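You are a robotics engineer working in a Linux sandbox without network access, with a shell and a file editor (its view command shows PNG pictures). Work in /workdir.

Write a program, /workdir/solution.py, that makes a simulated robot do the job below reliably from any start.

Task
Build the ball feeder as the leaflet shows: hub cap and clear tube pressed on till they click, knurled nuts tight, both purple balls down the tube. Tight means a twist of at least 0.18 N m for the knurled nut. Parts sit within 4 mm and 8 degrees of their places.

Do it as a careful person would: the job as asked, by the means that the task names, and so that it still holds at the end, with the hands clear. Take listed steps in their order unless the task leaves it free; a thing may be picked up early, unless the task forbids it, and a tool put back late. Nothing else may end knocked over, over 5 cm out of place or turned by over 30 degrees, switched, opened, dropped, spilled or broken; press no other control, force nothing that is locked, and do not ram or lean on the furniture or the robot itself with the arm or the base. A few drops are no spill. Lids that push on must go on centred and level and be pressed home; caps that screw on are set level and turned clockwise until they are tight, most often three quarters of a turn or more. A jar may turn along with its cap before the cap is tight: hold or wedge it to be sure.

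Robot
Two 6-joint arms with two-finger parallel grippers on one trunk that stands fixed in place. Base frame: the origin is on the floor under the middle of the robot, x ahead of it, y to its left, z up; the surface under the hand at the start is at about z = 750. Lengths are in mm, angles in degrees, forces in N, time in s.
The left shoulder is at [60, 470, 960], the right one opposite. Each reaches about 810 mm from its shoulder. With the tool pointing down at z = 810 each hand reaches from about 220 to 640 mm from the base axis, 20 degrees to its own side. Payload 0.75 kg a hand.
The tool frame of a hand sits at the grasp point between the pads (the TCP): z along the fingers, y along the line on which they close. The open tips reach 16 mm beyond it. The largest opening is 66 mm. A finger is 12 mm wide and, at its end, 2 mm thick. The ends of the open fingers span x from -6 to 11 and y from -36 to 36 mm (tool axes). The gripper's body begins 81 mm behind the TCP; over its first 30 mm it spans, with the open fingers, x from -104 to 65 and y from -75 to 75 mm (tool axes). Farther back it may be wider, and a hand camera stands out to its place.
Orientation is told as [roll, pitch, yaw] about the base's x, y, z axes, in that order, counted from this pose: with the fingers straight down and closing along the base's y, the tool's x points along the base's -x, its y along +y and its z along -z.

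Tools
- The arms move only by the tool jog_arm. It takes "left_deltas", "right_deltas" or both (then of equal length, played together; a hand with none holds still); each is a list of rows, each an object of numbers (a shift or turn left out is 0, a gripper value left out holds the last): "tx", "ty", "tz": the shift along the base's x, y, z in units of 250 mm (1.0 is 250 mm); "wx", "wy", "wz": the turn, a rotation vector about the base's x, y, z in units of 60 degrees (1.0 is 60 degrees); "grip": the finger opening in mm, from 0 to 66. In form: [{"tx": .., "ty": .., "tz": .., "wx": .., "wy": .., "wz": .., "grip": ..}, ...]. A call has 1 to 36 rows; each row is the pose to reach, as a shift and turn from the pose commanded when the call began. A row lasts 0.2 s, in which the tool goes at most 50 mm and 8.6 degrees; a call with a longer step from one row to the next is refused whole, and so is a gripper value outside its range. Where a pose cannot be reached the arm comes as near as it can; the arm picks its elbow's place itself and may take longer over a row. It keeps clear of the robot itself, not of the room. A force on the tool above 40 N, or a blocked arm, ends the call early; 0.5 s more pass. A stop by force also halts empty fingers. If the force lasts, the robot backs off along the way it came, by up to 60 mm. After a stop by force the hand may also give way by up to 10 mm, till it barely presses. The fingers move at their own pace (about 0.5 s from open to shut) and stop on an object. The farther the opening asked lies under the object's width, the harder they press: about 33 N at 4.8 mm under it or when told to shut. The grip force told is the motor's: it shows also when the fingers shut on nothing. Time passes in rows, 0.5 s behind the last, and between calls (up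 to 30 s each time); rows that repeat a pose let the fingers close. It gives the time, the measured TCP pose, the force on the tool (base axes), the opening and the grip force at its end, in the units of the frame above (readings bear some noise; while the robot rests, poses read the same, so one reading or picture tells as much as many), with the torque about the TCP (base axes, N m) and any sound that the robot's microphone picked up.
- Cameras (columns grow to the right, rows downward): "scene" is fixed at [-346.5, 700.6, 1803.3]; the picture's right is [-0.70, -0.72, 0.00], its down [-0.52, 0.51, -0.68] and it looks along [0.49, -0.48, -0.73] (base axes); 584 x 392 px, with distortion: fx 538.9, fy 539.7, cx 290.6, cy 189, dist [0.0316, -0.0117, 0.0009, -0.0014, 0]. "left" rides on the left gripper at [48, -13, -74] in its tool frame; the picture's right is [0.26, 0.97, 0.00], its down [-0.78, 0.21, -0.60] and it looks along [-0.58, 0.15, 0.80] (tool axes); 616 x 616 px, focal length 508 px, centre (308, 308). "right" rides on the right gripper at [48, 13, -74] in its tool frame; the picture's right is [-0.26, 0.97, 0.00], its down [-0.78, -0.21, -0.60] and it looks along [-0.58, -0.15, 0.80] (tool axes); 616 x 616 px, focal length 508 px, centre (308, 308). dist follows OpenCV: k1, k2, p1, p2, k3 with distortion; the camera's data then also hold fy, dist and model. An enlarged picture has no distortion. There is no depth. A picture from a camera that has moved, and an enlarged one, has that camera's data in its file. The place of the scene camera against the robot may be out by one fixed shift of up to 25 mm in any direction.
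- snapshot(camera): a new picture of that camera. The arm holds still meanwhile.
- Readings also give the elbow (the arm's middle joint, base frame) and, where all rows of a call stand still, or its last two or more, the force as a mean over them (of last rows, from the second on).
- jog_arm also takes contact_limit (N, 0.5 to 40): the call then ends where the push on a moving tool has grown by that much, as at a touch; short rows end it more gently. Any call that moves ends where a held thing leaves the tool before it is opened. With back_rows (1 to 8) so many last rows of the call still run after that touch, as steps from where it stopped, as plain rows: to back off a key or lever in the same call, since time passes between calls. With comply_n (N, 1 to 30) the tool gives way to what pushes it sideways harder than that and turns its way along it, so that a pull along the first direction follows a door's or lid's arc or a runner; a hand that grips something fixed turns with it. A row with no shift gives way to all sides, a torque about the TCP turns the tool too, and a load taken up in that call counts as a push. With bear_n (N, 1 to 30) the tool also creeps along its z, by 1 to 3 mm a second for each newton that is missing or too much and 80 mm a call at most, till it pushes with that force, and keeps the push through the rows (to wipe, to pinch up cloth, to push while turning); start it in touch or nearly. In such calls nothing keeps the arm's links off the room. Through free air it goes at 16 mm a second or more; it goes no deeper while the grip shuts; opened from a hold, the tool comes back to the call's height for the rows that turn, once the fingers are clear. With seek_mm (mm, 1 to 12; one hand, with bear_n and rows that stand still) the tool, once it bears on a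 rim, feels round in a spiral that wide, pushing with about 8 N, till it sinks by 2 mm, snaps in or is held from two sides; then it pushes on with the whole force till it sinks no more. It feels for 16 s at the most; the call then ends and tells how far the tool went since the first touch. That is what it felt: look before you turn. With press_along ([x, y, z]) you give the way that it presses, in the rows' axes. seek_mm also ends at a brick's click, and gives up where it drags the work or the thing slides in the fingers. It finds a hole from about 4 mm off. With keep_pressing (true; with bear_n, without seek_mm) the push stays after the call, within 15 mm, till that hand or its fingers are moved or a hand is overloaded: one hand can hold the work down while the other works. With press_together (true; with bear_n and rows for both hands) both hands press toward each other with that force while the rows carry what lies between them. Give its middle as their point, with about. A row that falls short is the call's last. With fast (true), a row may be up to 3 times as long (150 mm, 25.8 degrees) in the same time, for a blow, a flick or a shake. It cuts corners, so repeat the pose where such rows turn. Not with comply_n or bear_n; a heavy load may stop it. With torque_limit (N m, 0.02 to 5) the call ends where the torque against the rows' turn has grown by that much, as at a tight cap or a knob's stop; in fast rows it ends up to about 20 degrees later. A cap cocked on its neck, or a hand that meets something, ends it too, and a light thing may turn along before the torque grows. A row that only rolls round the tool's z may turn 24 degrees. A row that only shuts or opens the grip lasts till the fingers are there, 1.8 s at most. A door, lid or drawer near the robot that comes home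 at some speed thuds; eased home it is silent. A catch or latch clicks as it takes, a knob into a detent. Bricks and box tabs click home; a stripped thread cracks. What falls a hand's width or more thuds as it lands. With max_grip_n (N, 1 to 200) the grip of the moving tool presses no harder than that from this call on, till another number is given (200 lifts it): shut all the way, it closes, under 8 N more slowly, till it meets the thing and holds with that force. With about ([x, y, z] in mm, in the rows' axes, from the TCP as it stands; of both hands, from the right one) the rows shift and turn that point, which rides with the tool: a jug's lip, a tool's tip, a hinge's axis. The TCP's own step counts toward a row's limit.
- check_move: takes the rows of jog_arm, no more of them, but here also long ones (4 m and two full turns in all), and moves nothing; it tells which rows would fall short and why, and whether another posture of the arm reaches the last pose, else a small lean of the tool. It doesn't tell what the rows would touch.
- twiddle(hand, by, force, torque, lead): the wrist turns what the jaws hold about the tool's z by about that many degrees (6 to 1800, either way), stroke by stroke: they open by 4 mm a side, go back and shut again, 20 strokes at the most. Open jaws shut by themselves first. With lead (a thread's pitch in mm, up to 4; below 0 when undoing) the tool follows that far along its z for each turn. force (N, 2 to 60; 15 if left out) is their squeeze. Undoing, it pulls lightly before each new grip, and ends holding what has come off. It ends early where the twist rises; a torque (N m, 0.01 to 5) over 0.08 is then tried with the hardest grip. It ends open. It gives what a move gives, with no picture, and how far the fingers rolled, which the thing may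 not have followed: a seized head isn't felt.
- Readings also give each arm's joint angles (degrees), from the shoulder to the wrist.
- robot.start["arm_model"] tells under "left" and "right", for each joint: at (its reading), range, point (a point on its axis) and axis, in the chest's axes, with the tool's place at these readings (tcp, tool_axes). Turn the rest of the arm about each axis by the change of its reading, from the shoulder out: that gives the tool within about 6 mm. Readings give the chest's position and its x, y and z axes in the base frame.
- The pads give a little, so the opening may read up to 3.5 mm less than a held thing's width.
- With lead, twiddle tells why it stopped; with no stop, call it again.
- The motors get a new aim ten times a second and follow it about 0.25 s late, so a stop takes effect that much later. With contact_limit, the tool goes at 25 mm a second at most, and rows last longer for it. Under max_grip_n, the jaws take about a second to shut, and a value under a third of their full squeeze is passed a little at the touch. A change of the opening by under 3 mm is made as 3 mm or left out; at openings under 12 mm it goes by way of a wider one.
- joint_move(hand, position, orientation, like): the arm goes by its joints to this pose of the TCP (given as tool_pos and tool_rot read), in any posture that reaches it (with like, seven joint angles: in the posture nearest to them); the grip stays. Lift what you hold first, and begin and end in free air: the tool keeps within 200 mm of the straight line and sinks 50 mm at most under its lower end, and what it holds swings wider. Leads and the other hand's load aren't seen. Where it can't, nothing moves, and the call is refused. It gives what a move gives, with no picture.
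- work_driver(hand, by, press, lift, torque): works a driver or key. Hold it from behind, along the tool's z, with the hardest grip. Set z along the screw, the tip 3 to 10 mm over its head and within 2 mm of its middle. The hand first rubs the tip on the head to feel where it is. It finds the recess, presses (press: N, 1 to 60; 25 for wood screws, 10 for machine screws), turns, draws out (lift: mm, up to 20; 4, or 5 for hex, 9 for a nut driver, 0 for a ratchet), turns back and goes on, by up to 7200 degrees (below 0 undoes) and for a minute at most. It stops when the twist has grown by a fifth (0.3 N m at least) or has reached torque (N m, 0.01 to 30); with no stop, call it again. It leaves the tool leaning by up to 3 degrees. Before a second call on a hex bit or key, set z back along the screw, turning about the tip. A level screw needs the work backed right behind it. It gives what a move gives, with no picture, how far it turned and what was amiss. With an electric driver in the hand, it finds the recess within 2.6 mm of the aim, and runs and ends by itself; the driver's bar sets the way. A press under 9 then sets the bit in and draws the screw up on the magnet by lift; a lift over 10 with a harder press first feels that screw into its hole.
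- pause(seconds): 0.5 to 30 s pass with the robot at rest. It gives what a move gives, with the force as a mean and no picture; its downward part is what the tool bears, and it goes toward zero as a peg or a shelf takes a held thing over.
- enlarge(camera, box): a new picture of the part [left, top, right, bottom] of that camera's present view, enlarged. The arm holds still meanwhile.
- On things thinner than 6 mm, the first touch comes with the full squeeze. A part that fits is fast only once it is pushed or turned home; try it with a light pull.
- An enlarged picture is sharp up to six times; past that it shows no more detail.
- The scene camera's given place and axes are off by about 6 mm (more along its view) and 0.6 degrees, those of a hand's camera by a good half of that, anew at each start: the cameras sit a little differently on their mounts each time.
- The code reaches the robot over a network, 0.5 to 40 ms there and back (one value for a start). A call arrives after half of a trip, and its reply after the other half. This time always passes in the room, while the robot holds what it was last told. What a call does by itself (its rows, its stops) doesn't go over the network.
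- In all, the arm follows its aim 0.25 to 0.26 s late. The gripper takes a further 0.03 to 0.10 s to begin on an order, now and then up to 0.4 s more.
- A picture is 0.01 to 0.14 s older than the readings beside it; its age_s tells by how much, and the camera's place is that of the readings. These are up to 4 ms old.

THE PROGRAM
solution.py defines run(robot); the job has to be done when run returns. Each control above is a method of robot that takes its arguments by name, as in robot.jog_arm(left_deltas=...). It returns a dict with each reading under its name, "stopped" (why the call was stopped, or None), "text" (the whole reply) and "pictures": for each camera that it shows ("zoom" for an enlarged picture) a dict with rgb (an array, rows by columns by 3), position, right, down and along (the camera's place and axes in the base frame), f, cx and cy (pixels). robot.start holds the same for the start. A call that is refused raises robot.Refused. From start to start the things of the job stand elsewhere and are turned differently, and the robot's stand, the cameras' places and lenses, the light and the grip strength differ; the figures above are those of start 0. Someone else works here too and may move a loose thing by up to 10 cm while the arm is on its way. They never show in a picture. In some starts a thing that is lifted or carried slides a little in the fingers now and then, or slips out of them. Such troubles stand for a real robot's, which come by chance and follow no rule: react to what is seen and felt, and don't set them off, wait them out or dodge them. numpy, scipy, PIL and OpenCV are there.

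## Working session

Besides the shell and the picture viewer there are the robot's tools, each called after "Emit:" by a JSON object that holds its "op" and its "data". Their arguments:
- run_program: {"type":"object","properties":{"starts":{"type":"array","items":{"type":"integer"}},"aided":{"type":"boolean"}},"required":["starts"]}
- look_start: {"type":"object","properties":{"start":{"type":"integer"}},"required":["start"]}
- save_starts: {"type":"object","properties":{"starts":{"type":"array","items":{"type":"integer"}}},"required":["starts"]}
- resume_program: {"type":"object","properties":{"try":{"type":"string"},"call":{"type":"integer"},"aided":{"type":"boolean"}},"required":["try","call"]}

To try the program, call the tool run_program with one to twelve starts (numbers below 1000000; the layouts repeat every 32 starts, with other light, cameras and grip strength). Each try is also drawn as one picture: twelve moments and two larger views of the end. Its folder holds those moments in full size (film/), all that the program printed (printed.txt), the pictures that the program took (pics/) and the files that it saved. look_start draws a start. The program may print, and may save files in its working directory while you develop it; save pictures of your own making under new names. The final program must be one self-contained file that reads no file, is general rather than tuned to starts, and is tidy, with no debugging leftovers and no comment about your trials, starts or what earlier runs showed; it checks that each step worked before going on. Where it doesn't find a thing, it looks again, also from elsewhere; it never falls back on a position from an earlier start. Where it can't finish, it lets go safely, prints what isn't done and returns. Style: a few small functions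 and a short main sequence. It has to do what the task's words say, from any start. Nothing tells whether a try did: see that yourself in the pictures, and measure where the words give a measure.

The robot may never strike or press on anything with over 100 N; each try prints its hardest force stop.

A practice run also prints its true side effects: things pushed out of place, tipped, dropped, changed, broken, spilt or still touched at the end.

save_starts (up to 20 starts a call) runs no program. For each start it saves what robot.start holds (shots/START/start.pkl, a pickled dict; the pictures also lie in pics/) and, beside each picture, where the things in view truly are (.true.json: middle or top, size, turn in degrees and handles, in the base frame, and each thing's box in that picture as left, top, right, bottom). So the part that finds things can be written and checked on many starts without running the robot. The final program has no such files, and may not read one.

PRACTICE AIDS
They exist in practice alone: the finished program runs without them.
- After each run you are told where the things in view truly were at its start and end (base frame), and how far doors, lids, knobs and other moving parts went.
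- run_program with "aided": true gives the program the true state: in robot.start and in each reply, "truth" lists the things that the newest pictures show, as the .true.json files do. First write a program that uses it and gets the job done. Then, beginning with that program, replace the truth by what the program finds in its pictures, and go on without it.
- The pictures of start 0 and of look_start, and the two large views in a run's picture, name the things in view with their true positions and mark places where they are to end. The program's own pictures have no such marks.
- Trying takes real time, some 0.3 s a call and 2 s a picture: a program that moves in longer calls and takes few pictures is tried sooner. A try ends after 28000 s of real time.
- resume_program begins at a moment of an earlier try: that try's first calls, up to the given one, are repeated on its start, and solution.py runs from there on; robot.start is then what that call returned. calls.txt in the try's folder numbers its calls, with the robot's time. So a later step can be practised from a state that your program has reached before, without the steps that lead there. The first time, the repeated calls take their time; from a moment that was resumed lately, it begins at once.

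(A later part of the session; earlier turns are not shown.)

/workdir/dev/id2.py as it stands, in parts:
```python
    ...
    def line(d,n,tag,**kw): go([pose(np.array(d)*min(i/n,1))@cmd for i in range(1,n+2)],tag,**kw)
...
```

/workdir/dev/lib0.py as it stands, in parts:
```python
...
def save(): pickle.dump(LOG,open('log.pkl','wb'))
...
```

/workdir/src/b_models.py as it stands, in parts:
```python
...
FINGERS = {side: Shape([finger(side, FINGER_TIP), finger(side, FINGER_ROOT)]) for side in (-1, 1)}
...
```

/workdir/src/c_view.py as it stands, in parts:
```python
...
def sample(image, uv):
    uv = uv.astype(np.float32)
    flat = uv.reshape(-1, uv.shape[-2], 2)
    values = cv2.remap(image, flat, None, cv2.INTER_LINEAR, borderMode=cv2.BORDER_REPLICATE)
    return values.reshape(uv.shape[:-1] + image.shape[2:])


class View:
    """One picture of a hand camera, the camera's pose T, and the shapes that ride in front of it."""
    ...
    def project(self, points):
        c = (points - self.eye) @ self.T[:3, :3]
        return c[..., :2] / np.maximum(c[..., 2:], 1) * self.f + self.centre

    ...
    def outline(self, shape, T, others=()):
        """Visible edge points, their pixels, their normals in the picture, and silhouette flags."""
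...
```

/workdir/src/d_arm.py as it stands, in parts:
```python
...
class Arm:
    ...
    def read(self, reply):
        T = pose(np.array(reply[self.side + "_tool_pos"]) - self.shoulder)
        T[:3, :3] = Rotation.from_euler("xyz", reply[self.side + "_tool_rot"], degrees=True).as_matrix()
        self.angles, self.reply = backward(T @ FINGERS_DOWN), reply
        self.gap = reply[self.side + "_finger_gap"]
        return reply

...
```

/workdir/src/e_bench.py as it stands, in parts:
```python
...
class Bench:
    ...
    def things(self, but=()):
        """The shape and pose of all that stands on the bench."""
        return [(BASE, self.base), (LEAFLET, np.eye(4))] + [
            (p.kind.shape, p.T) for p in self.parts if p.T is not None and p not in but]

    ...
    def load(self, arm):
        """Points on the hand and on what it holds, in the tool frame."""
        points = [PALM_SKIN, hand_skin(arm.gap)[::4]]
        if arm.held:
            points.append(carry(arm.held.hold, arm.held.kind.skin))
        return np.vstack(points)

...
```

```bash
cd /workdir; cat dev/hook.py dev/build.py dev/x1.py dev/t2.py dev/lay.py
```

```text
# ================= development hook (not part of the final program)
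import pickle as _pk, time as _tm, traceback as _tb, os as _os
np.set_printoptions(precision=2, suppress=True, linewidth=220)
_LOG = open('log.txt', 'w'); _REC = dict(views=[], calls=[], notes=[]); _N = [0, 0.]
def say(*a): print('%4d %6.1f' % tuple(_N), *a, file=_LOG, flush=True)
class _Spy:
    def __init__(s, r): s._r = r; s.start = r.start; s.Refused = r.Refused
    def __getattr__(s, name):
        def call(**kw):
            _N[0] += 1
            r = getattr(s._r, name)(**kw); _N[1] = r.get('time_s', _N[1])
            _REC['calls'].append((_N[0], name, kw, {k: v for k, v in r.items() if k != 'pictures'}))
            extra = [l for l in r['text'].split('\n') if not l.startswith(('left', 'right', 'chest', 'time_s', 'taken'))]
            if extra or r['stopped']: say('   ', name, {k: v for k, v in kw.items() if 'deltas' not in k}, '|', ' | '.join(extra))
            return r
        return call
_place = Arm.place
def _place2(arm, view):
    _place(arm, view)
    if not hasattr(view, 'rec'): view.rec = dict(n=_N[0], side=arm.side, f=view.f, centre=view.centre, given=view.given, angles=view.angles, gap=arm.gap); _REC['views'].append(view.rec)
    view.rec.update(T=view.T, fingers=[T for s, T in view.fingers], tone=view.mat_tone, tool=arm.tool(view.angles))
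Arm.place = _place2
_run = run
def run(robot):
    t0 = _tm.process_time()
    try: _run(_Spy(robot))
    except Exception: say(_tb.format_exc()); print(_tb.format_exc()[-500:])
    finally:
        say('cpu', _tm.process_time() - t0); _pk.dump(_REC, open('rec.pkl', 'wb'))
import sys,glob
# usage: build.py final | build.py [extra files...]
src=''.join(open(f).read() for f in sorted(glob.glob('/workdir/src/*.py')))
if sys.argv[1:]!=['final']:
    src+=''.join(open(f).read() for f in sys.argv[1:] if not f.startswith('+'))+open('/workdir/dev/hook.py').read()+''.join(open(f[1:]).read() for f in sys.argv[1:] if f.startswith('+'))
compile(src,'solution.py','exec'); open('/workdir/solution.py','w').write(src); print(len(src.split('\n')),'lines')
def run(robot):
    bench = Bench(robot)
    for arm in bench.arms:
        views = bench.calibrate(arm); say(arm.side, 'views', len(views), 'fixes', len(arm.fixes), 'mount', arm.expected[6:9])
        views += bench.sweep(arm)
        for v in views: arm.place(v)
        say(arm.calibration)
        for a, T, W in arm.fixes: say('   res', offset(arm.camera(a), T), W @ offset(arm.camera(a), T))
        _REC[arm.side] = (arm.calibration, arm.fixes, arm.mount, arm.expected)
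    arm = min(bench.arms, key=lambda a: norm(a.calibration[12:14] - (-40, 45)))
    d = np.array([-40, 45]) - arm.calibration[12:14]; yaw = np.degrees(np.arctan2(d[1], d[0]))
    T = hand_pose(yaw, 30); T[:3, 3] = (-40, 45, 18) - T[:3, :3] @ (3.3, 0, 16.1); Z = np.kron(np.eye(2), spin(-yaw)[:3, :3])
    def rep(tag, G): say(tag, Z @ offset(arm.tool(), G), 'F', Z[:3, :3] @ arm.reply[arm.side + '_contact_force'], 'a', arm.angles)
    def see(tag):
        v = arm.picture(); f = fix_camera(v, v.grid_lines(), v.T, (4, 1))
        say(tag, 'tool seen - model', f and Z @ offset(f[0] @ inv(v.T) @ arm.tool(v.angles), arm.tool(v.angles)))
    bench.travel(arm, arm.joints(above(T, 60)), 0); rep('hover', above(T, 60)); bench.look(arm)
    arm.straight(above(T, 30)); rep('30', above(T, 30)); arm.straight(above(T, 8)); rep('8', above(T, 8))
    for k in range(3): arm.straight(above(T, 30), above(T, 8)); rep('cycle', above(T, 8))
    see('free')
    for F, n in ((4, 8), (12, 15), (25, 20)):
        arm.send(np.zeros((n, 6)), bear_n=F, press_along=[0, 0, -1], keep_pressing=True); rep('bear %d' % F, T); see('pressed')
    arm.send(np.zeros((8, 6)), bear_n=20, press_along=[0, 0, -1]); rep('bear, no keep', T)
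    arm.straight(above(T, 30)); rep('up', above(T, 30)); arm.straight(above(T, 30)); rep('up', above(T, 30))
    U = pose((15, -9, 15)) @ T
    arm.straight(above(U, 15), U); rep('side', U); arm.straight(pose((20, 0, 0)) @ U); rep('push', U); arm.straight(U, above(U, 80))
    v = bench.look(arm); say('base', offset(fit([v], BASE, np.eye(4), [5, 5, .5, .2, .2, 3], (6, 4, 2, 1, .7))[0], np.eye(4)))
import time,pickle,sys,json
sys.path.insert(0,'dev')
exec(''.join(open(f'src/{n}.py').read() for n in('a_geometry','b_models','c_view')))
import lay
from PIL import Image,ImageDraw
np.set_printoptions(precision=2,suppress=True,linewidth=200)
SH={'servo':SERVO,'ball chute':CHUTE,'shelf plate':SHELF,'pocket wheel':WHEEL,'hub cap':CAP,'tube bridge':BRIDGE,'knurled nut':NUT,'clear tube':TUBE,'purple ball':BALL}
def truth(s):
    TT=lay.things(s); b=[t for t in TT if t['name']=='feeder base'][0]['centre']; o=[]
    for t in TT:
        if t['name'] in SH:
            sh=SH[t['name']]; T=pose(np.array(t['centre'])-(b[0],b[1],757),(0,0,t['yaw']))
            if t['name']=='clear tube': T=T@pose(turn=(90,0,0))
            elif t['tilt']>2 and t['name']!='purple ball': continue
            o.append((t['name'],sh,T@pose(-sh.middle)))
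    return b,o
if __name__=='__main__':
  C={}; 
  for s in range(16):
    st=pickle.load(open(f'shots/{s}/start.pkl','rb')); b,things=truth(s); things.append(('base',BASE,np.eye(4)))
    for h in('left','right'):
        v=View(st['pictures'][h]); v.T=pose((-b[0],-b[1],-757))@v.given; L=v.grid_lines()
        v.fingers=[(FINGERS[k],inv(v.given)@pose(st[h+'_tool_pos'])@pose(turn=st[h+'_tool_rot'])@np.diag([-1,1,-1,1])@pose((0,33*k,0))) for k in(-1,1)]
        r=fix_camera(v,L,rough_camera(v,L),(10,2))
        if not r: continue
        best=[]
        for i in range(-2,3):
            for j in range(-2,3):
                v.T=pose((20*i,20*j,0))@r[0]; best.append((sum(fit([v],sh,T,[1,1,.3,.1,.1,1],(2,1))[1] for n,sh,T in things),i,j))
        q,i,j=max(best); v.T=pose((20*i,20*j,0))@r[0]
        im=np.log(blur(v.rgb,1)+4); ref=np.median(im[v.mat],0); im=im-ref+MAT_COLOUR; o=f'{s}{h[0]} {i} {j} {np.exp(ref).round()}'
        uv=np.argwhere(np.ones((154,154)))[:,::-1]*4.+2; far=v.ground(uv,-1); free=v.shows(far); rest=free.copy()
        for n,sh,T in things:
            U,q=fit([v],sh,T,[1.5,1.5,.5,.3,.3,2]); m=free&sh.hides(carry(inv(U),v.eye),carry(inv(U),far),-.8); rest&=~sh.hides(carry(inv(U),v.eye),carry(inv(U),far),3)
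            if m.sum()>10: o+=f' {n.split()[-1]} {q:.2f}{offset(U,T)[:2].round(1)}'; C.setdefault(n,[]).append(sample(im,uv[m]))
        onmat=((far[:,:2]>MAT[0]+5)&(far[:,:2]<MAT[1]-5)).all(1); C.setdefault('mat',[]).append(sample(im,uv[rest&onmat&(far[:,1]<200)]))
        m=rest&(far[:,0]>-190)&(far[:,0]<100)&(np.abs(far[:,1])>350)&(np.abs(far[:,1])<450)
        if m.any(): C.setdefault('table',[]).append(sample(im,uv[m]))
        print(o)
  pickle.dump(C,open('tmp/col.pkl','wb'))
  im=Image.new('RGB',(1600,1200),'white'); d=ImageDraw.Draw(im)
  for k,(n,c) in enumerate(C.items()):
    c=np.vstack(c); c=c[np.random.permutation(len(c))[:4000]]; x0,y0=k%4*400+160,k//4*400+160
    for t in np.arange(-1,2.1,.5): d.line([x0+t*110,y0-160,x0+t*110,y0+235],fill=(200,200,200) if t else 0); d.line([x0-160,y0+(t-0)*110,x0+235,y0+t*110],fill=(200,200,200) if t else 0)
    d.text((x0-150,y0-150),n,fill=0)
    for p in c:
        x,y=x0+(p[0]-p[1])*110,y0-(p[2]-p[1])*110; d.ellipse([x-1,y-1,x+1,y+1],fill=tuple(np.exp(p).clip(0,220).astype(int)))
    print(n,np.percentile(np.c_[c[:,0]-c[:,1],c[:,2]-c[:,1],c.max(1)-MAT_COLOUR[1]],[5,25,50,75,95],axis=0).T.round(2).tolist())
  im.save('tmp/a.png')
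import json,sys
def things(s):
    T={}
    for c in ('scene','left','right'):
        d=json.load(open(f'/workdir/shots/{s}/pics/000_{c}.true.json'))
        for t in d['things']: T[(t['name'],tuple(t['centre']))]=t
    return list(T.values())
if __name__=='__main__':
  for s in range(16):
    T=things(s); b=[t for t in T if t['name']=='feeder base'][0]; bx,by=b['centre'][:2]
    o=f"{s} base {bx:.0f},{by:.0f},{b['yaw']:.0f} z{b['foot_top_z'][0]:.0f}|"
    for n,k in (('servo','sv'),('ball chute','ch'),('shelf plate','sh'),('pocket wheel','wh'),('hub cap','cap'),('tube bridge','br'),('knurled nut','n'),('clear tube','tu'),('purple ball','b')):
        for t in T:
            if t['name']==n:
                o+=f" {k}({t['centre'][0]-bx:.0f},{t['centre'][1]-by:.0f}"+(f",{t['yaw']:.0f}" if k in('sv','ch','sh','br','tu') else '')+(f",t{t['tilt']}" if t['tilt'] not in(0,) and (k!='tu' or t['tilt']!=90) else '')+(f",z{t['foot_top_z'][0]:.0f}" if t['foot_top_z'][0]!=757 and k!='sh' else '')+')'
    print(o)
```

```bash
cd /workdir; python3 dev/lay.py; ls runs/010_start0 runs/010_start0/pics; cat runs/010_start0/log.txt | head -80; cat dev/mont.py
```

```text
0 base 390,60,-90 z757| sv(-143,183,115) ch(-144,-59,82) sh(35,-220,-90) wh(-4,311) cap(-32,-108) br(-50,-347,-9,t3,z749) n(-132,-141) n(-19,-213) tu(-69,140,77) b(-138,49) b(-164,259)
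1 base 440,-90,-90 z757| sv(-110,31,-156) ch(-44,232,-2) sh(35,-220,-90) wh(-1,355,t7,z748) cap(-116,77) br(-38,-220,-90) n(-170,-64) n(-132,-115) tu(-166,-197,67) b(-118,290,z765) b(-1,223)
2 base 440,60,-90 z757| sv(-16,163,153) ch(-119,156,81) sh(35,-220,-90) wh(-9,317) cap(-122,-168) br(-81,-339,-81,t3,z750) n(-120,41) n(-147,-226) tu(-32,-186,3) b(-96,-58)
3 base 490,10,-90 z757| sv(20,145,-90) ch(-154,-10,-151) sh(35,-220,-90) wh(0,298) cap(-31,194) br(-52,-261,81) n(-168,-144) n(-159,-250) tu(-123,83,-7) b(-35,135) b(-171,168)
4 base 440,60,-90 z757| sv(-171,104,79) ch(-24,136,168) sh(35,-220,-90) wh(10,350,t7,z748) cap(-103,-249) br(-166,-170,-85) n(-149,-47) n(-33,-298) tu(-57,-113,13) b(-140,44) b(60,121)
5 base 490,10,-90 z757| sv(-106,-9,-55) ch(-105,-163,-21) sh(35,-220,-90) wh(26,303) cap(-169,-18) br(-38,-220,-90) n(-163,-252) n(-56,-338) tu(-138,-309,-5) b(-158,169) b(10,158)
6 base 540,-40,-90 z757| sv(-108,322,169) ch(-117,85,-20) sh(35,-220,-90) wh(-1,223) cap(-183,41,t36,z748) br(-38,-220,-90) n(-37,108) n(-174,-28) tu(-89,151,35) b(-141,154) b(11,352,z750)
7 base 390,-140,-90 z757| sv(-20,115,176) ch(-43,-170,-76) sh(35,-220,-90) wh(33,323) cap(-129,-316) br(-47,-335,104,t3,z750) n(-174,-299) n(-47,-120) tu(-123,116,-28) b(-90,-31) b(-150,303)
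8 base 390,60,-90 z757| sv(20,145,-90) ch(-56,152,-13) sh(35,-220,-90) wh(2,315) cap(-161,262) br(-38,-220,-90) n(-166,-219) n(-107,-129) tu(-161,34,-3) b(32,239) b(52,181)
9 base 390,60,-90 z757| sv(35,178,-105) ch(-43,134,-163) sh(35,-220,-90) wh(-40,355,t7,z749) cap(-134,85) br(-47,-233,-101) n(-161,-133) n(-114,-158) tu(-114,194,51) b(-97,90) b(-96,27)
10 base 540,-90,-90 z757| sv(32,147,-5) ch(-71,181,-133) sh(35,-220,-90) wh(26,300) cap(-142,358,t90,z748) br(-63,-174,-48) n(-169,-272) n(-77,-332) tu(-161,-25,2) b(-155,295) b(-56,247)
11 base 390,10,-90 z757| sv(-167,275,-91) ch(-135,155,152) sh(35,-220,-90) wh(-5,316) cap(-6,125) br(-87,-201,-176) n(-113,-301) n(-22,-323) tu(-160,-325,-20) b(-122,319) b(44,123)
12 base 390,-40,-90 z757| sv(-31,388,-14,t90,z750) ch(-136,166,179) sh(35,-220,-90) wh(0,260) cap(-22,129) br(-38,-220,-90) n(-168,-111) n(-169,-29) tu(-93,68,24) b(37,351,z750) b(31,159)
13 base 440,-90,-90 z757| sv(33,178,-63) ch(-111,0,73) sh(35,-220,-90) wh(17,291) cap(-162,116) br(-38,-220,-90) n(-104,-73) n(-101,-130) tu(-159,-125,-9) b(-157,75) b(-153,303)
14 base 390,10,-90 z757| sv(-20,120,29) ch(-142,105,-22) sh(35,-220,-90) wh(-25,279) cap(-163,354,t93,z746) br(-38,-220,-90) n(-138,-142) n(-153,-203) tu(26,-327,-9,t89,z753) b(-117,2) b(-149,218)
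15 base 390,-140,-90 z757| sv(3,186,26) ch(-107,160,91) sh(35,-220,-90) wh(25,279) cap(-174,92) br(-133,-82,-87) n(-115,33) n(-14,-117) tu(-134,-279,13) b(-116,339)
runs/010_start0:
calls.txt
film
film.png
log.txt
pics
printed.txt
rec.pkl
solution.py

runs/010_start0/pics:
000_left.json
000_left.png
000_right.json
000_right.png
000_scene.json
000_scene.png
003_left.json
003_left.png
006_left.json
006_left.png
008_left.json
008_left.png
011_left.json
011_left.png
013_left.json
013_left.png
015_left.json
015_left.png
018_left.json
018_left.png
020_left.json
020_left.png
024_right.json
024_right.png
026_right.json
026_right.png
029_right.json
029_right.png
031_right.json
031_right.png
033_right.json
033_right.png
036_right.json
036_right.png
038_right.json
038_right.png
041_right.json
041_right.png
044_left.json
044_left.png
052_left.json
052_left.png
054_left.json
054_left.png
057_left.json
057_left.png
059_left.json
059_left.png
068_left.json
068_left.png
   7   10.2 left views 3 fixes 3 mount [-1.7  -0.03 -2.33]
  17   22.4 [  -0.18   -0.22    0.23    0.66    1.59    0.52   -1.83   -0.05   -2.35    0.13   -0.03    0.01 -323.38  408.97  203.11    0.01    0.09   -0.  ]
  17   22.4    res [ 1.27 -1.05  0.03  0.13  0.16  0.04] [ 0.86 -0.86 -0.8   1.12  0.77  1.03]
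  17   22.4    res [-0.37 -0.26  0.23  0.02 -0.07 -0.02] [-0.16 -0.71  1.24  0.43 -0.7  -0.51]
  17   22.4    res [-0.35  0.22 -0.28 -0.02 -0.06 -0.01] [-0.62  0.35 -0.98  0.02 -0.98 -0.35]
  17   22.4    res [ 0.09  0.16  0.1  -0.03  0.03 -0.02] [-0.41  0.21  0.49 -0.69  0.39 -0.73]
  17   22.4    res [-0.12 -0.91 -0.33  0.19 -0.05  0.06] [ 0.65  0.91 -0.75  1.23 -0.43  1.41]
  17   22.4    res [-0.07 -0.    0.05  0.01 -0.   -0.02] [-0.24  0.13  0.3   0.29 -0.07 -0.47]
  17   22.4    res [-0.23  0.35 -0.02 -0.13 -0.05 -0.02] [ 0.09 -1.82  0.61 -0.44 -0.12 -0.27]
  17   22.4    res [ 0.07  0.81 -0.31 -0.14  0.01  0.01] [ 0.01  0.14  0.   -0.47  0.13  0.13]
  24   32.5 right views 3 fixes 3 mount [-0.58 -0.55 -1.04]
  34   44.6 [  -1.3    -0.32   -0.05    3.54    0.45   -2.58   -2.35   -1.27   -0.7     0.19   -0.17   -0.04 -328.52 -533.09  198.01    0.23    0.33   -0.01]
  34   44.6    res [ 0.22 -0.16 -0.19 -0.05  0.05 -0.03] [-0.34 -1.83 -1.47 -0.14  0.18 -0.67]
  34   44.6    res [-0.62 -2.3  -0.38 -0.   -0.07 -0.01] [ -2.61 -12.5   -1.61   0.18  -0.91  -0.25]
  34   44.6    res [ 0.14  1.03  0.08 -0.08  0.08  0.  ] [-1.23  3.42 -0.09 -1.48  0.86  0.  ]
  34   44.6    res [ 0.27 -0.12  0.1  -0.05  0.    0.01] [ 1.26 -1.34  0.26 -1.32 -0.    0.18]
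  34   44.6    res [-0.24 -0.62 -0.15  0.13 -0.    0.03] [-1.05  0.49 -0.5   1.1   0.03  0.66]
  34   44.6    res [0.61 0.19 0.21 0.06 0.01 0.04] [2.38 1.99 1.35 0.93 0.07 1.1 ]
  34   44.6    res [ 0.88  2.03  0.28 -0.27  0.02 -0.04] [ 3.25  1.94  0.72 -1.24  0.09 -0.64]
  34   44.6    res [-0.41  1.14  0.47 -0.2  -0.06 -0.04] [-0.12  0.17  0.22 -0.7   0.12 -0.63]
  36   49.3 hover [-3.82  2.03  1.74 -0.17 -0.14  0.28] F [ 0.89 -0.82  2.4 ] a [-51.59  15.38 118.6   -1.09  14.21  -0.13]
  38   50.5 30 [-0.5   0.4  -1.1  -0.13  0.17  0.27] F [ 0.65 -0.63  1.4 ] a [-51.82  20.43 118.82   0.31   9.13  -1.68]
  39   51.6 8 [ 0.8  -0.99  0.38 -0.09 -0.23 -0.12] F [ 0.61 -0.35  1.3 ] a [-51.94  23.69 119.11   0.13   5.19  -1.27]
  40   53.0 cycle [ 0.09  0.74 -0.29  0.26 -0.13  0.2 ] F [ 1.03 -0.3   0.9 ] a [-51.93  23.72 119.21   3.92   5.17  -5.11]
  41   54.3 cycle [-1.69 -0.41 -0.47  0.19  0.27 -0.24] F [ 0.09 -0.7   1.7 ] a [-51.95  23.57 119.34   1.54   5.59  -2.43]
  42   55.6 cycle [-1.27  1.08 -1.65  0.15  0.37  0.34] F [0.  0.  1.7] a [-51.86  23.82 119.18   3.18   5.61  -4.5 ]
  43   55.6 free tool seen - model [-0.1  -0.55 -0.1  -0.13 -0.24 -0.25]
  44   57.8 bear 4 [ 0.09  1.02  2.7   0.05 -0.13  0.27] F [-1.7  -0.07  5.4 ] a [-51.79  24.51 119.24   2.49   4.34  -3.75]
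  45   57.8 pressed tool seen - model [-0.11 -0.43 -0.28 -0.08 -0.24 -0.2 ]
  46   61.4 bear 12 [ 2.02  1.53  2.46  0.2  -0.64  0.35] F [-5.9   1.05 13.2 ] a [-51.81  24.74 119.15   4.74   3.72  -6.01]
  47   61.4 pressed tool seen - model [-0.44 -0.85 -0.3  -0.15 -0.27 -0.27]
  48   66.0 bear 25 [ 7.4   2.62  2.63  0.16 -2.14  0.41] F [-13.83  -0.51  27.7 ] a [-51.63  25.25 118.95   5.97   1.91  -7.15]
  49   66.0 pressed tool seen - model [-1.09 -2.14 -0.21 -0.2  -0.24 -0.34]
  50   68.2 bear, no keep [ 7.4   2.05  2.65  0.17 -1.94  0.42] F [-7.    1.27 18.3 ] a [-51.73  25.26 118.81   6.39   2.24  -7.66]
  51   69.3 up [ -6.6   -1.97 -13.71  -0.2    2.07  -0.15] F [ 3.2   0.04 -3.5 ] a [-52.05  21.82 119.07  -0.5    9.41  -0.77]
  52   70.4 up [ 0.37 -0.43 -0.42 -0.01 -0.03 -0.46] F [ 0.53 -0.29 -2.9 ] a [-51.81  20.42 118.75  -1.11   9.03   0.41]
  53   71.6 side [-5.86 -0.34 -3.18  0.05  0.58  0.29] F [-2.24  0.22  1.9 ] a [-51.04  24.41 116.21  -0.83   8.18   0.2 ]
  54   72.8 push [12.8   6.72  0.58 -0.33  0.37 -0.84] F [-14.39  -2.86   6.8 ] a [-49.57  26.21 111.74  -8.31  10.79   9.56]
  56   74.3 base [ 1.72 -1.35  0.74 -0.64 -0.46 -0.53]
  56   74.3 cpu 3.013274631
import sys
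from PIL import Image, ImageDraw
# usage: mont.py out cols size rot files...
out,cols,size,rot=sys.argv[1],int(sys.argv[2]),int(sys.argv[3]),int(sys.argv[4]); fs=sys.argv[5:]
rows=(len(fs)+cols-1)//cols
im=Image.new('RGB',(cols*size,rows*size))
for i,f in enumerate(fs):
    a=Image.open(f).convert('RGB').rotate(rot); k=size/max(a.size); a=a.resize((int(a.size[0]*k),int(a.size[1]*k)),Image.LANCZOS)
    ImageDraw.Draw(a).text((3,3),f.split('/')[-1][:-4],fill=(255,0,255))
    im.paste(a,((i%cols)*size,(i//cols)*size))
im.save(out)
```

View /workdir/start0/pics/000_scene.png

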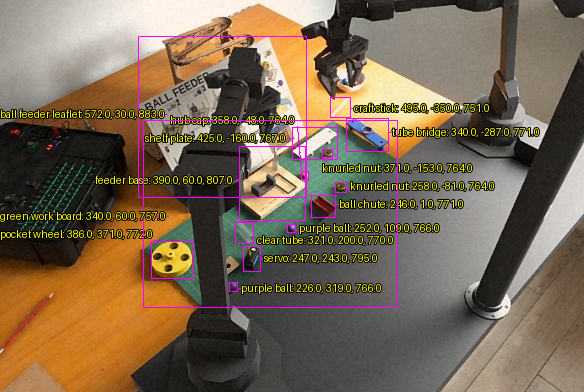

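```bash
cd /workdir; ls runs/010_start6/pics/*.png | head -30; python3 dev/mont.py tmp/a.png 4 450 0 $(ls runs/010_start6/pics/0[0-4]*_{left,right}.png | grep -v 000_ | sort | head -16); python3 - <<'E'
import pickle
r=pickle.load(open('/workdir/runs/010_start6/rec.pkl','rb'))
print([ (v['n'],v['side']) for v in r['views']])
print(r['calls'][0][3]['text'])
print(r['calls'][0][3].keys())
E
```

```text
runs/010_start6/pics/000_left.png
runs/010_start6/pics/000_right.png
runs/010_start6/pics/000_scene.png
runs/010_start6/pics/003_left.png
runs/010_start6/pics/006_left.png
runs/010_start6/pics/008_left.png
runs/010_start6/pics/010_left.png
runs/010_start6/pics/013_left.png
runs/010_start6/pics/015_left.png
runs/010_start6/pics/017_left.png
runs/010_start6/pics/020_left.png
runs/010_start6/pics/023_right.png
runs/010_start6/pics/026_right.png
runs/010_start6/pics/028_right.png
runs/010_start6/pics/031_right.png
runs/010_start6/pics/033_right.png
runs/010_start6/pics/035_right.png
runs/010_start6/pics/038_right.png
runs/010_start6/pics/040_right.png
runs/010_start6/pics/044_left.png
runs/010_start6/pics/051_left.png
runs/010_start6/pics/053_left.png
runs/010_start6/pics/056_left.png
runs/010_start6/pics/058_left.png
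runs/010_start6/pics/067_left.png
[(3, 'left'), (5, 'left'), (7, 'left'), (9, 'left'), (11, 'left'), (13, 'left'), (15, 'left'), (17, 'left'), (20, 'right'), (22, 'right'), (24, 'right'), (26, 'right'), (28, 'right'), (30, 'right'), (32, 'right'), (34, 'right'), (37, 'left'), (43, 'left'), (45, 'left'), (47, 'left'), (49, 'left'), (56, 'left')]
time_s: 2.4
left_tool_pos: [330.5, 122.5, 1047.7]
left_tool_rot: [0.7, 0.8, -0.2]
left_contact_force: [-0.2, -0.5, -0.1]
left_ft_torque: [-0.03, -0.08, 0.03]
left_finger_gap: 65.9
left_grasp_force: 0.1
left_joint angles: [52.0, 17.0, 0.0, 69.6, 0.2, 94.5, 51.7]
left_elbow: [149.0, 356.1, 1229.9]
right_tool_pos: [436.8, -389.9, 1051.3]
right_tool_rot: [0.8, 1.3, 11.8]
right_contact_force: [2.5, -0.1, 0.2]
right_ft_torque: [-0.01, -0.06, -0.01]
right_finger_gap: 65.9
right_grasp_force: 0.1
right_joint angles: [11.6, 5.9, 0.0, 84.4, 0.8, 91.1, -0.3]
right_elbow: [147.9, -452.0, 1252.1]
right joints allow a turn about the tool's z of: [170.0, -170.0]
chest position: [0.0, -0.1, 960.1]
chest axes: [[1.0, 0.0, 0.0], [0.0, 1.0, 0.0], [0.0, 0.0, 1.0]]
dict_keys(['stopped', 'text', 'time_s', 'left_tool_pos', 'left_tool_rot', 'left_contact_force', 'left_ft_torque', 'left_finger_gap', 'left_grasp_force', 'left_joint angles', 'left_elbow', 'right_tool_pos', 'right_tool_rot', 'right_contact_force', 'right_ft_torque', 'right_finger_gap', 'right_grasp_force', 'right_joint angles', 'right_elbow', "right joints allow a turn about the tool's z of", 'chest position', 'chest axes'])
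```

View /workdir/tmp/a.png

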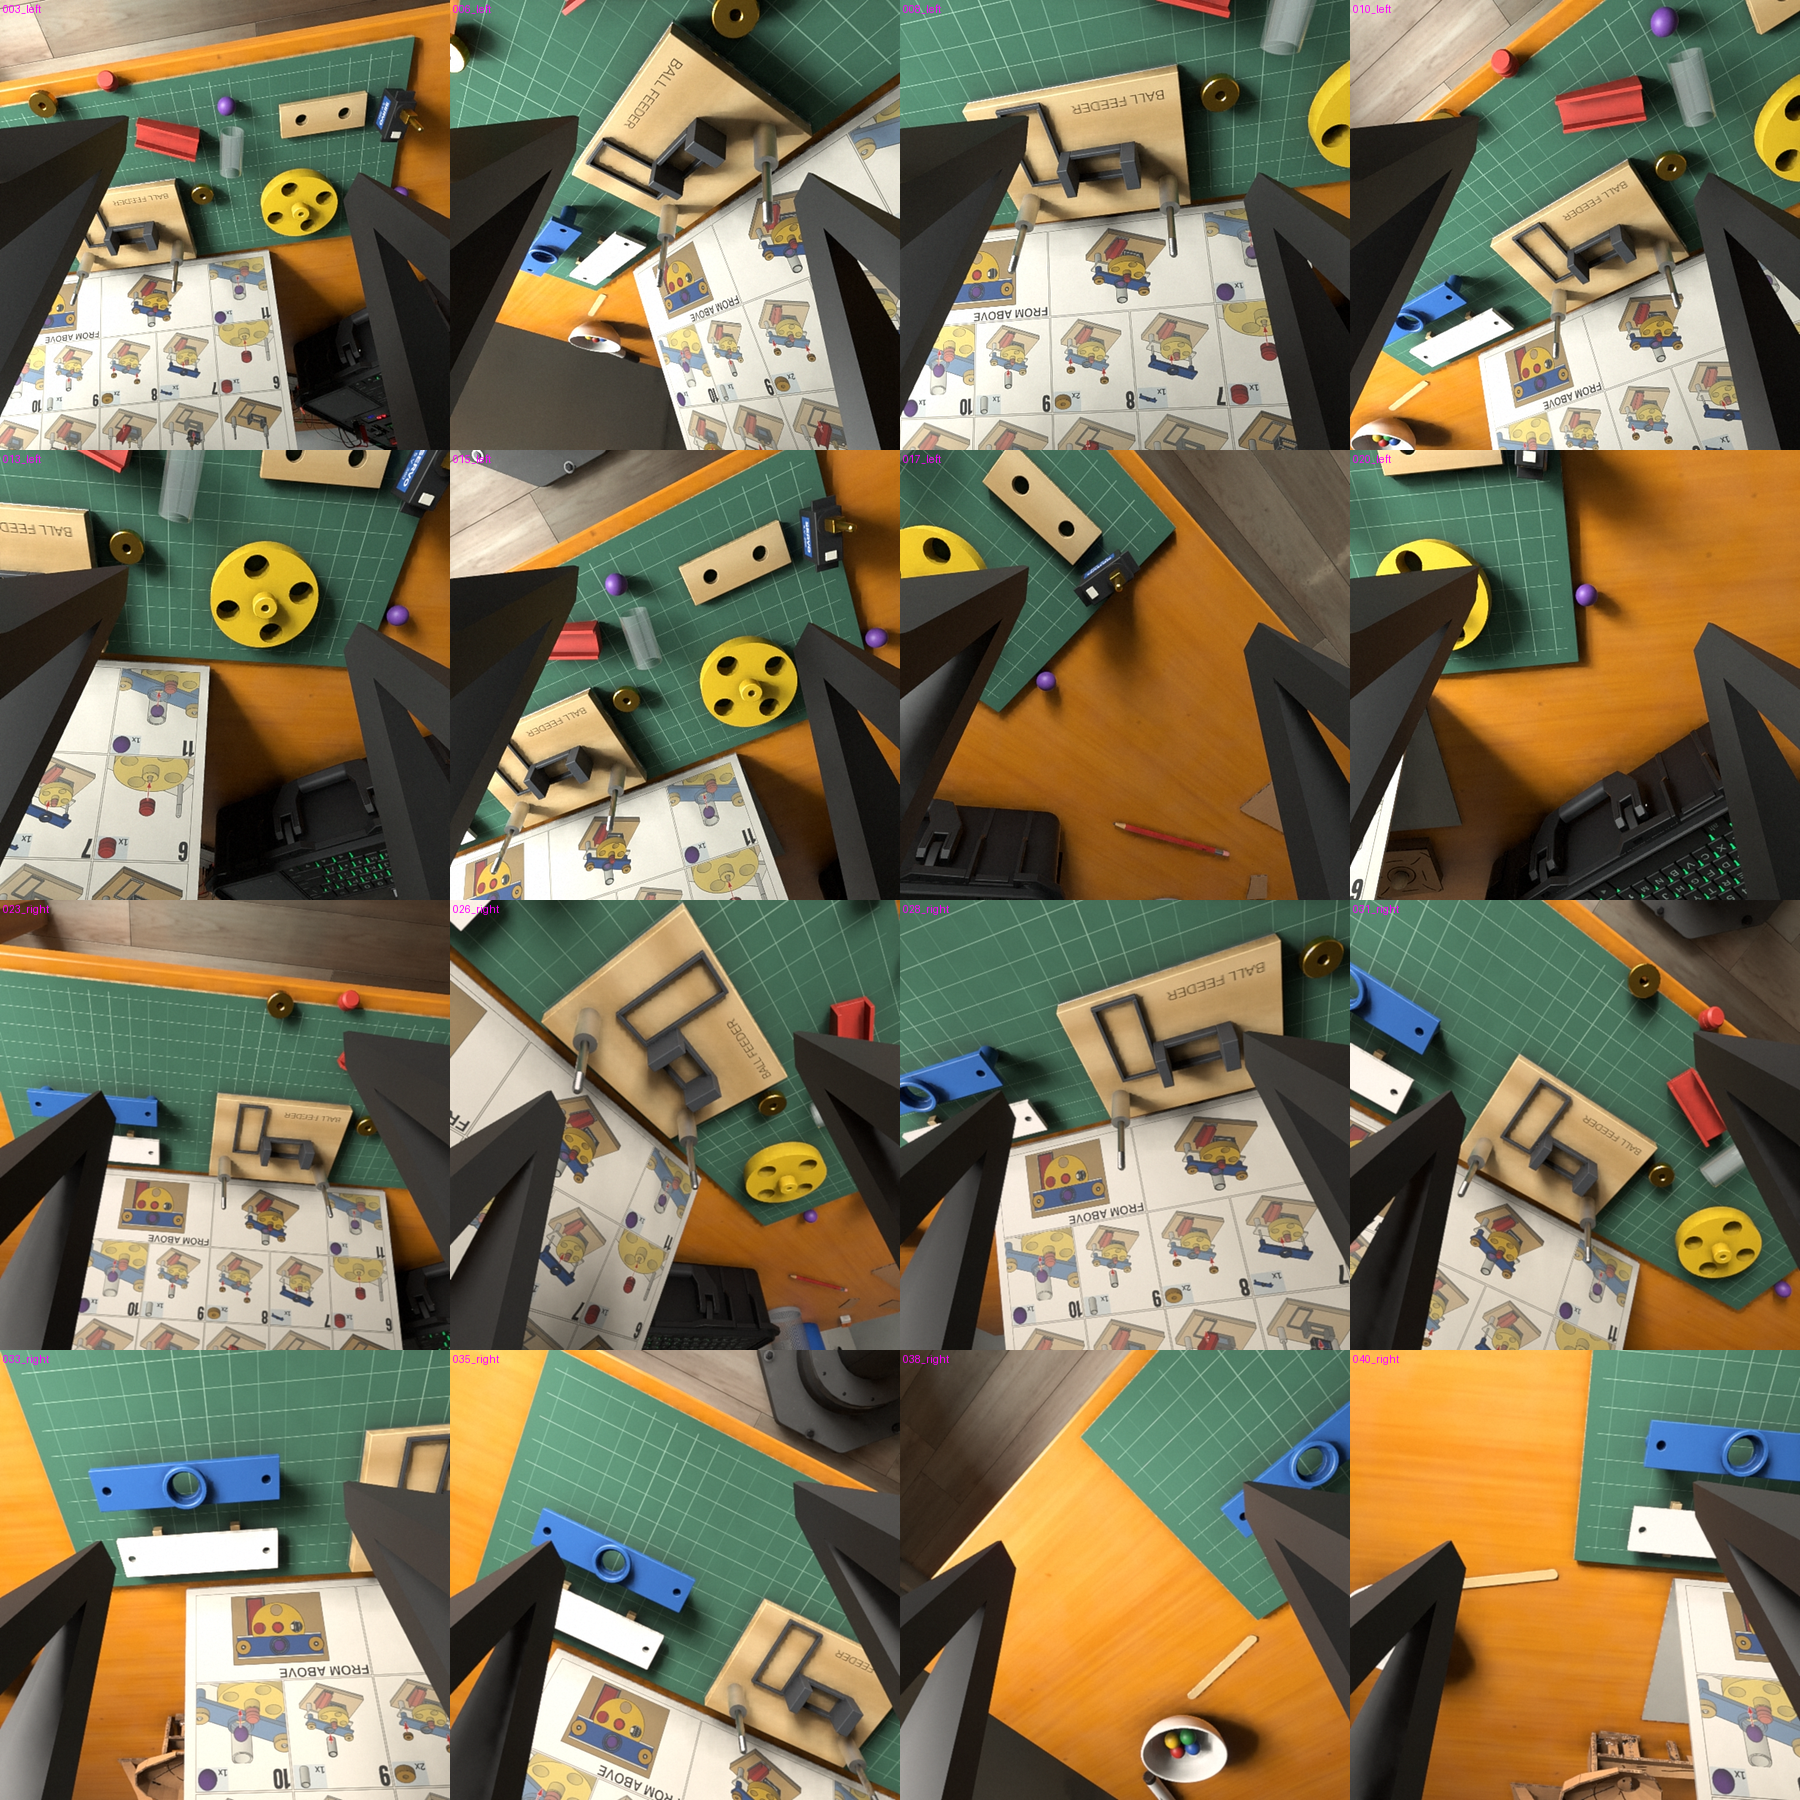

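```bash
cd /workdir; export OMP_NUM_THREADS=1; cat > dev/off.py <<'E'
# offline helpers: load src and recorded views
import glob,pickle,sys,json,time,os,re
sys.path.insert(0,'/workdir/dev')
exec(''.join(open(f).read() for f in sorted(glob.glob('/workdir/src/*.py'))))
from PIL import Image,ImageDraw
np.set_printoptions(precision=2,suppress=True,linewidth=220)
def say(*a): print(*a)
def rundir(run,s): return '/workdir/runs/%03d_start%d'%(run,s)
def load(run,s,pick=None):
    d=rundir(run,s); rec=pickle.load(open(d+'/rec.pkl','rb'))
    fs=[f for f in sorted(glob.glob(d+'/pics/*.png'),key=lambda f:int(os.path.basename(f).split('_')[0])) if not os.path.basename(f).startswith('000_')]
    out=[]
    for k,(r,f) in enumerate(zip(rec['views'],fs)):
        if pick and not pick(k,r): continue
        g=r['given']; v=View(dict(rgb=np.array(Image.open(f).convert('RGB')),f=r['f'],cx=r['centre'][0]+.5,cy=r['centre'][1]+.5,position=g[:3,3],right=g[:3,0],down=g[:3,1],along=g[:3,2]),r['tone'])
        v.T=r['T']; v.fingers=[(FINGERS[k],T) for k,T in zip((-1,1),r['fingers'])]; v.rec=r; v.file=f; v.angles=r['angles']; out.append(v)
    return rec,out
def draw(v,items,scale=1,crop=None):
    im=Image.fromarray(v.rgb).resize(tuple(int(x*scale) for x in v.size),Image.BICUBIC); d=ImageDraw.Draw(im)
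    for it in items:
        sh,T=it[:2]; col=it[2] if len(it)>2 else (255,0,255)
        p,uv,n,s=v.outline(sh,T)
        for x,y in (uv+.5)*scale: d.point((x,y),fill=col); d.point((x+1,y),fill=col)
    if crop is not None:
        c=(v.project(np.array(crop[0],float))+.5)*scale; h=crop[1]*scale; im=im.crop((c[0]-h,c[1]-h,c[0]+h,c[1]+h))
    return im
def sheet(ims,cols,size,out='/workdir/tmp/a.png',labels=None):
    S=Image.new('RGB',(cols*size,-(-len(ims)//cols)*size))
    for i,a in enumerate(ims):
        a=a.resize((size,size),Image.LANCZOS)
        if labels: ImageDraw.Draw(a).text((3,3),str(labels[i]),fill=(255,255,0))
        S.paste(a,(i%cols*size,i//cols*size))
    S.save(out)
E
cat > dev/t4.py <<'E'
exec(open('/workdir/dev/off.py').read())
ims=[]
def ortho(v,c,half,level):
    g=np.stack(np.meshgrid(np.linspace(-half,half,400),np.linspace(-half,half,400)),-1); P=np.dstack([c[0]-g[...,1],c[1]-g[...,0],0*g[...,0]+level])
    im=Image.fromarray(sample(v.rgb,v.project(P))); d=ImageDraw.Draw(im)
    for t in range(-half,half+1,20):
        x=(t+half)/2/half*400; d.line([x,0,x,8],fill='white'); d.line([0,x,8,x],fill='white')
    return im
for s in (0,1,6,12):
    rec,V=load(10,s,lambda k,r:k<16)
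    ims+=[ortho(V[5],(-110,280),80,8),ortho(V[6],(-110,280),80,8),ortho(V[12],(35,-220),80,8),ortho(V[13],(35,-220),80,8)]
sheet(ims,4,400)
E
python3 dev/t4.py; python3 - <<'E'
import sys; sys.path.insert(0,'/workdir/dev'); import lay
print({t['name'] for s in range(16) for t in lay.things(s)})
E
```

```text
{'servo', 'purple ball', 'feeder base', 'clear tube', 'craft stick', 'pocket wheel', 'left arrow key', 'yellow ball', 'knurled nut', 'ball feeder leaflet', 'up arrow key', 'carrying handle', 'tube bridge', 'shelf plate', 'ball chute', 'green ball', 'blue ball', 'ball dish', 'hub cap', 'green work board'}
```

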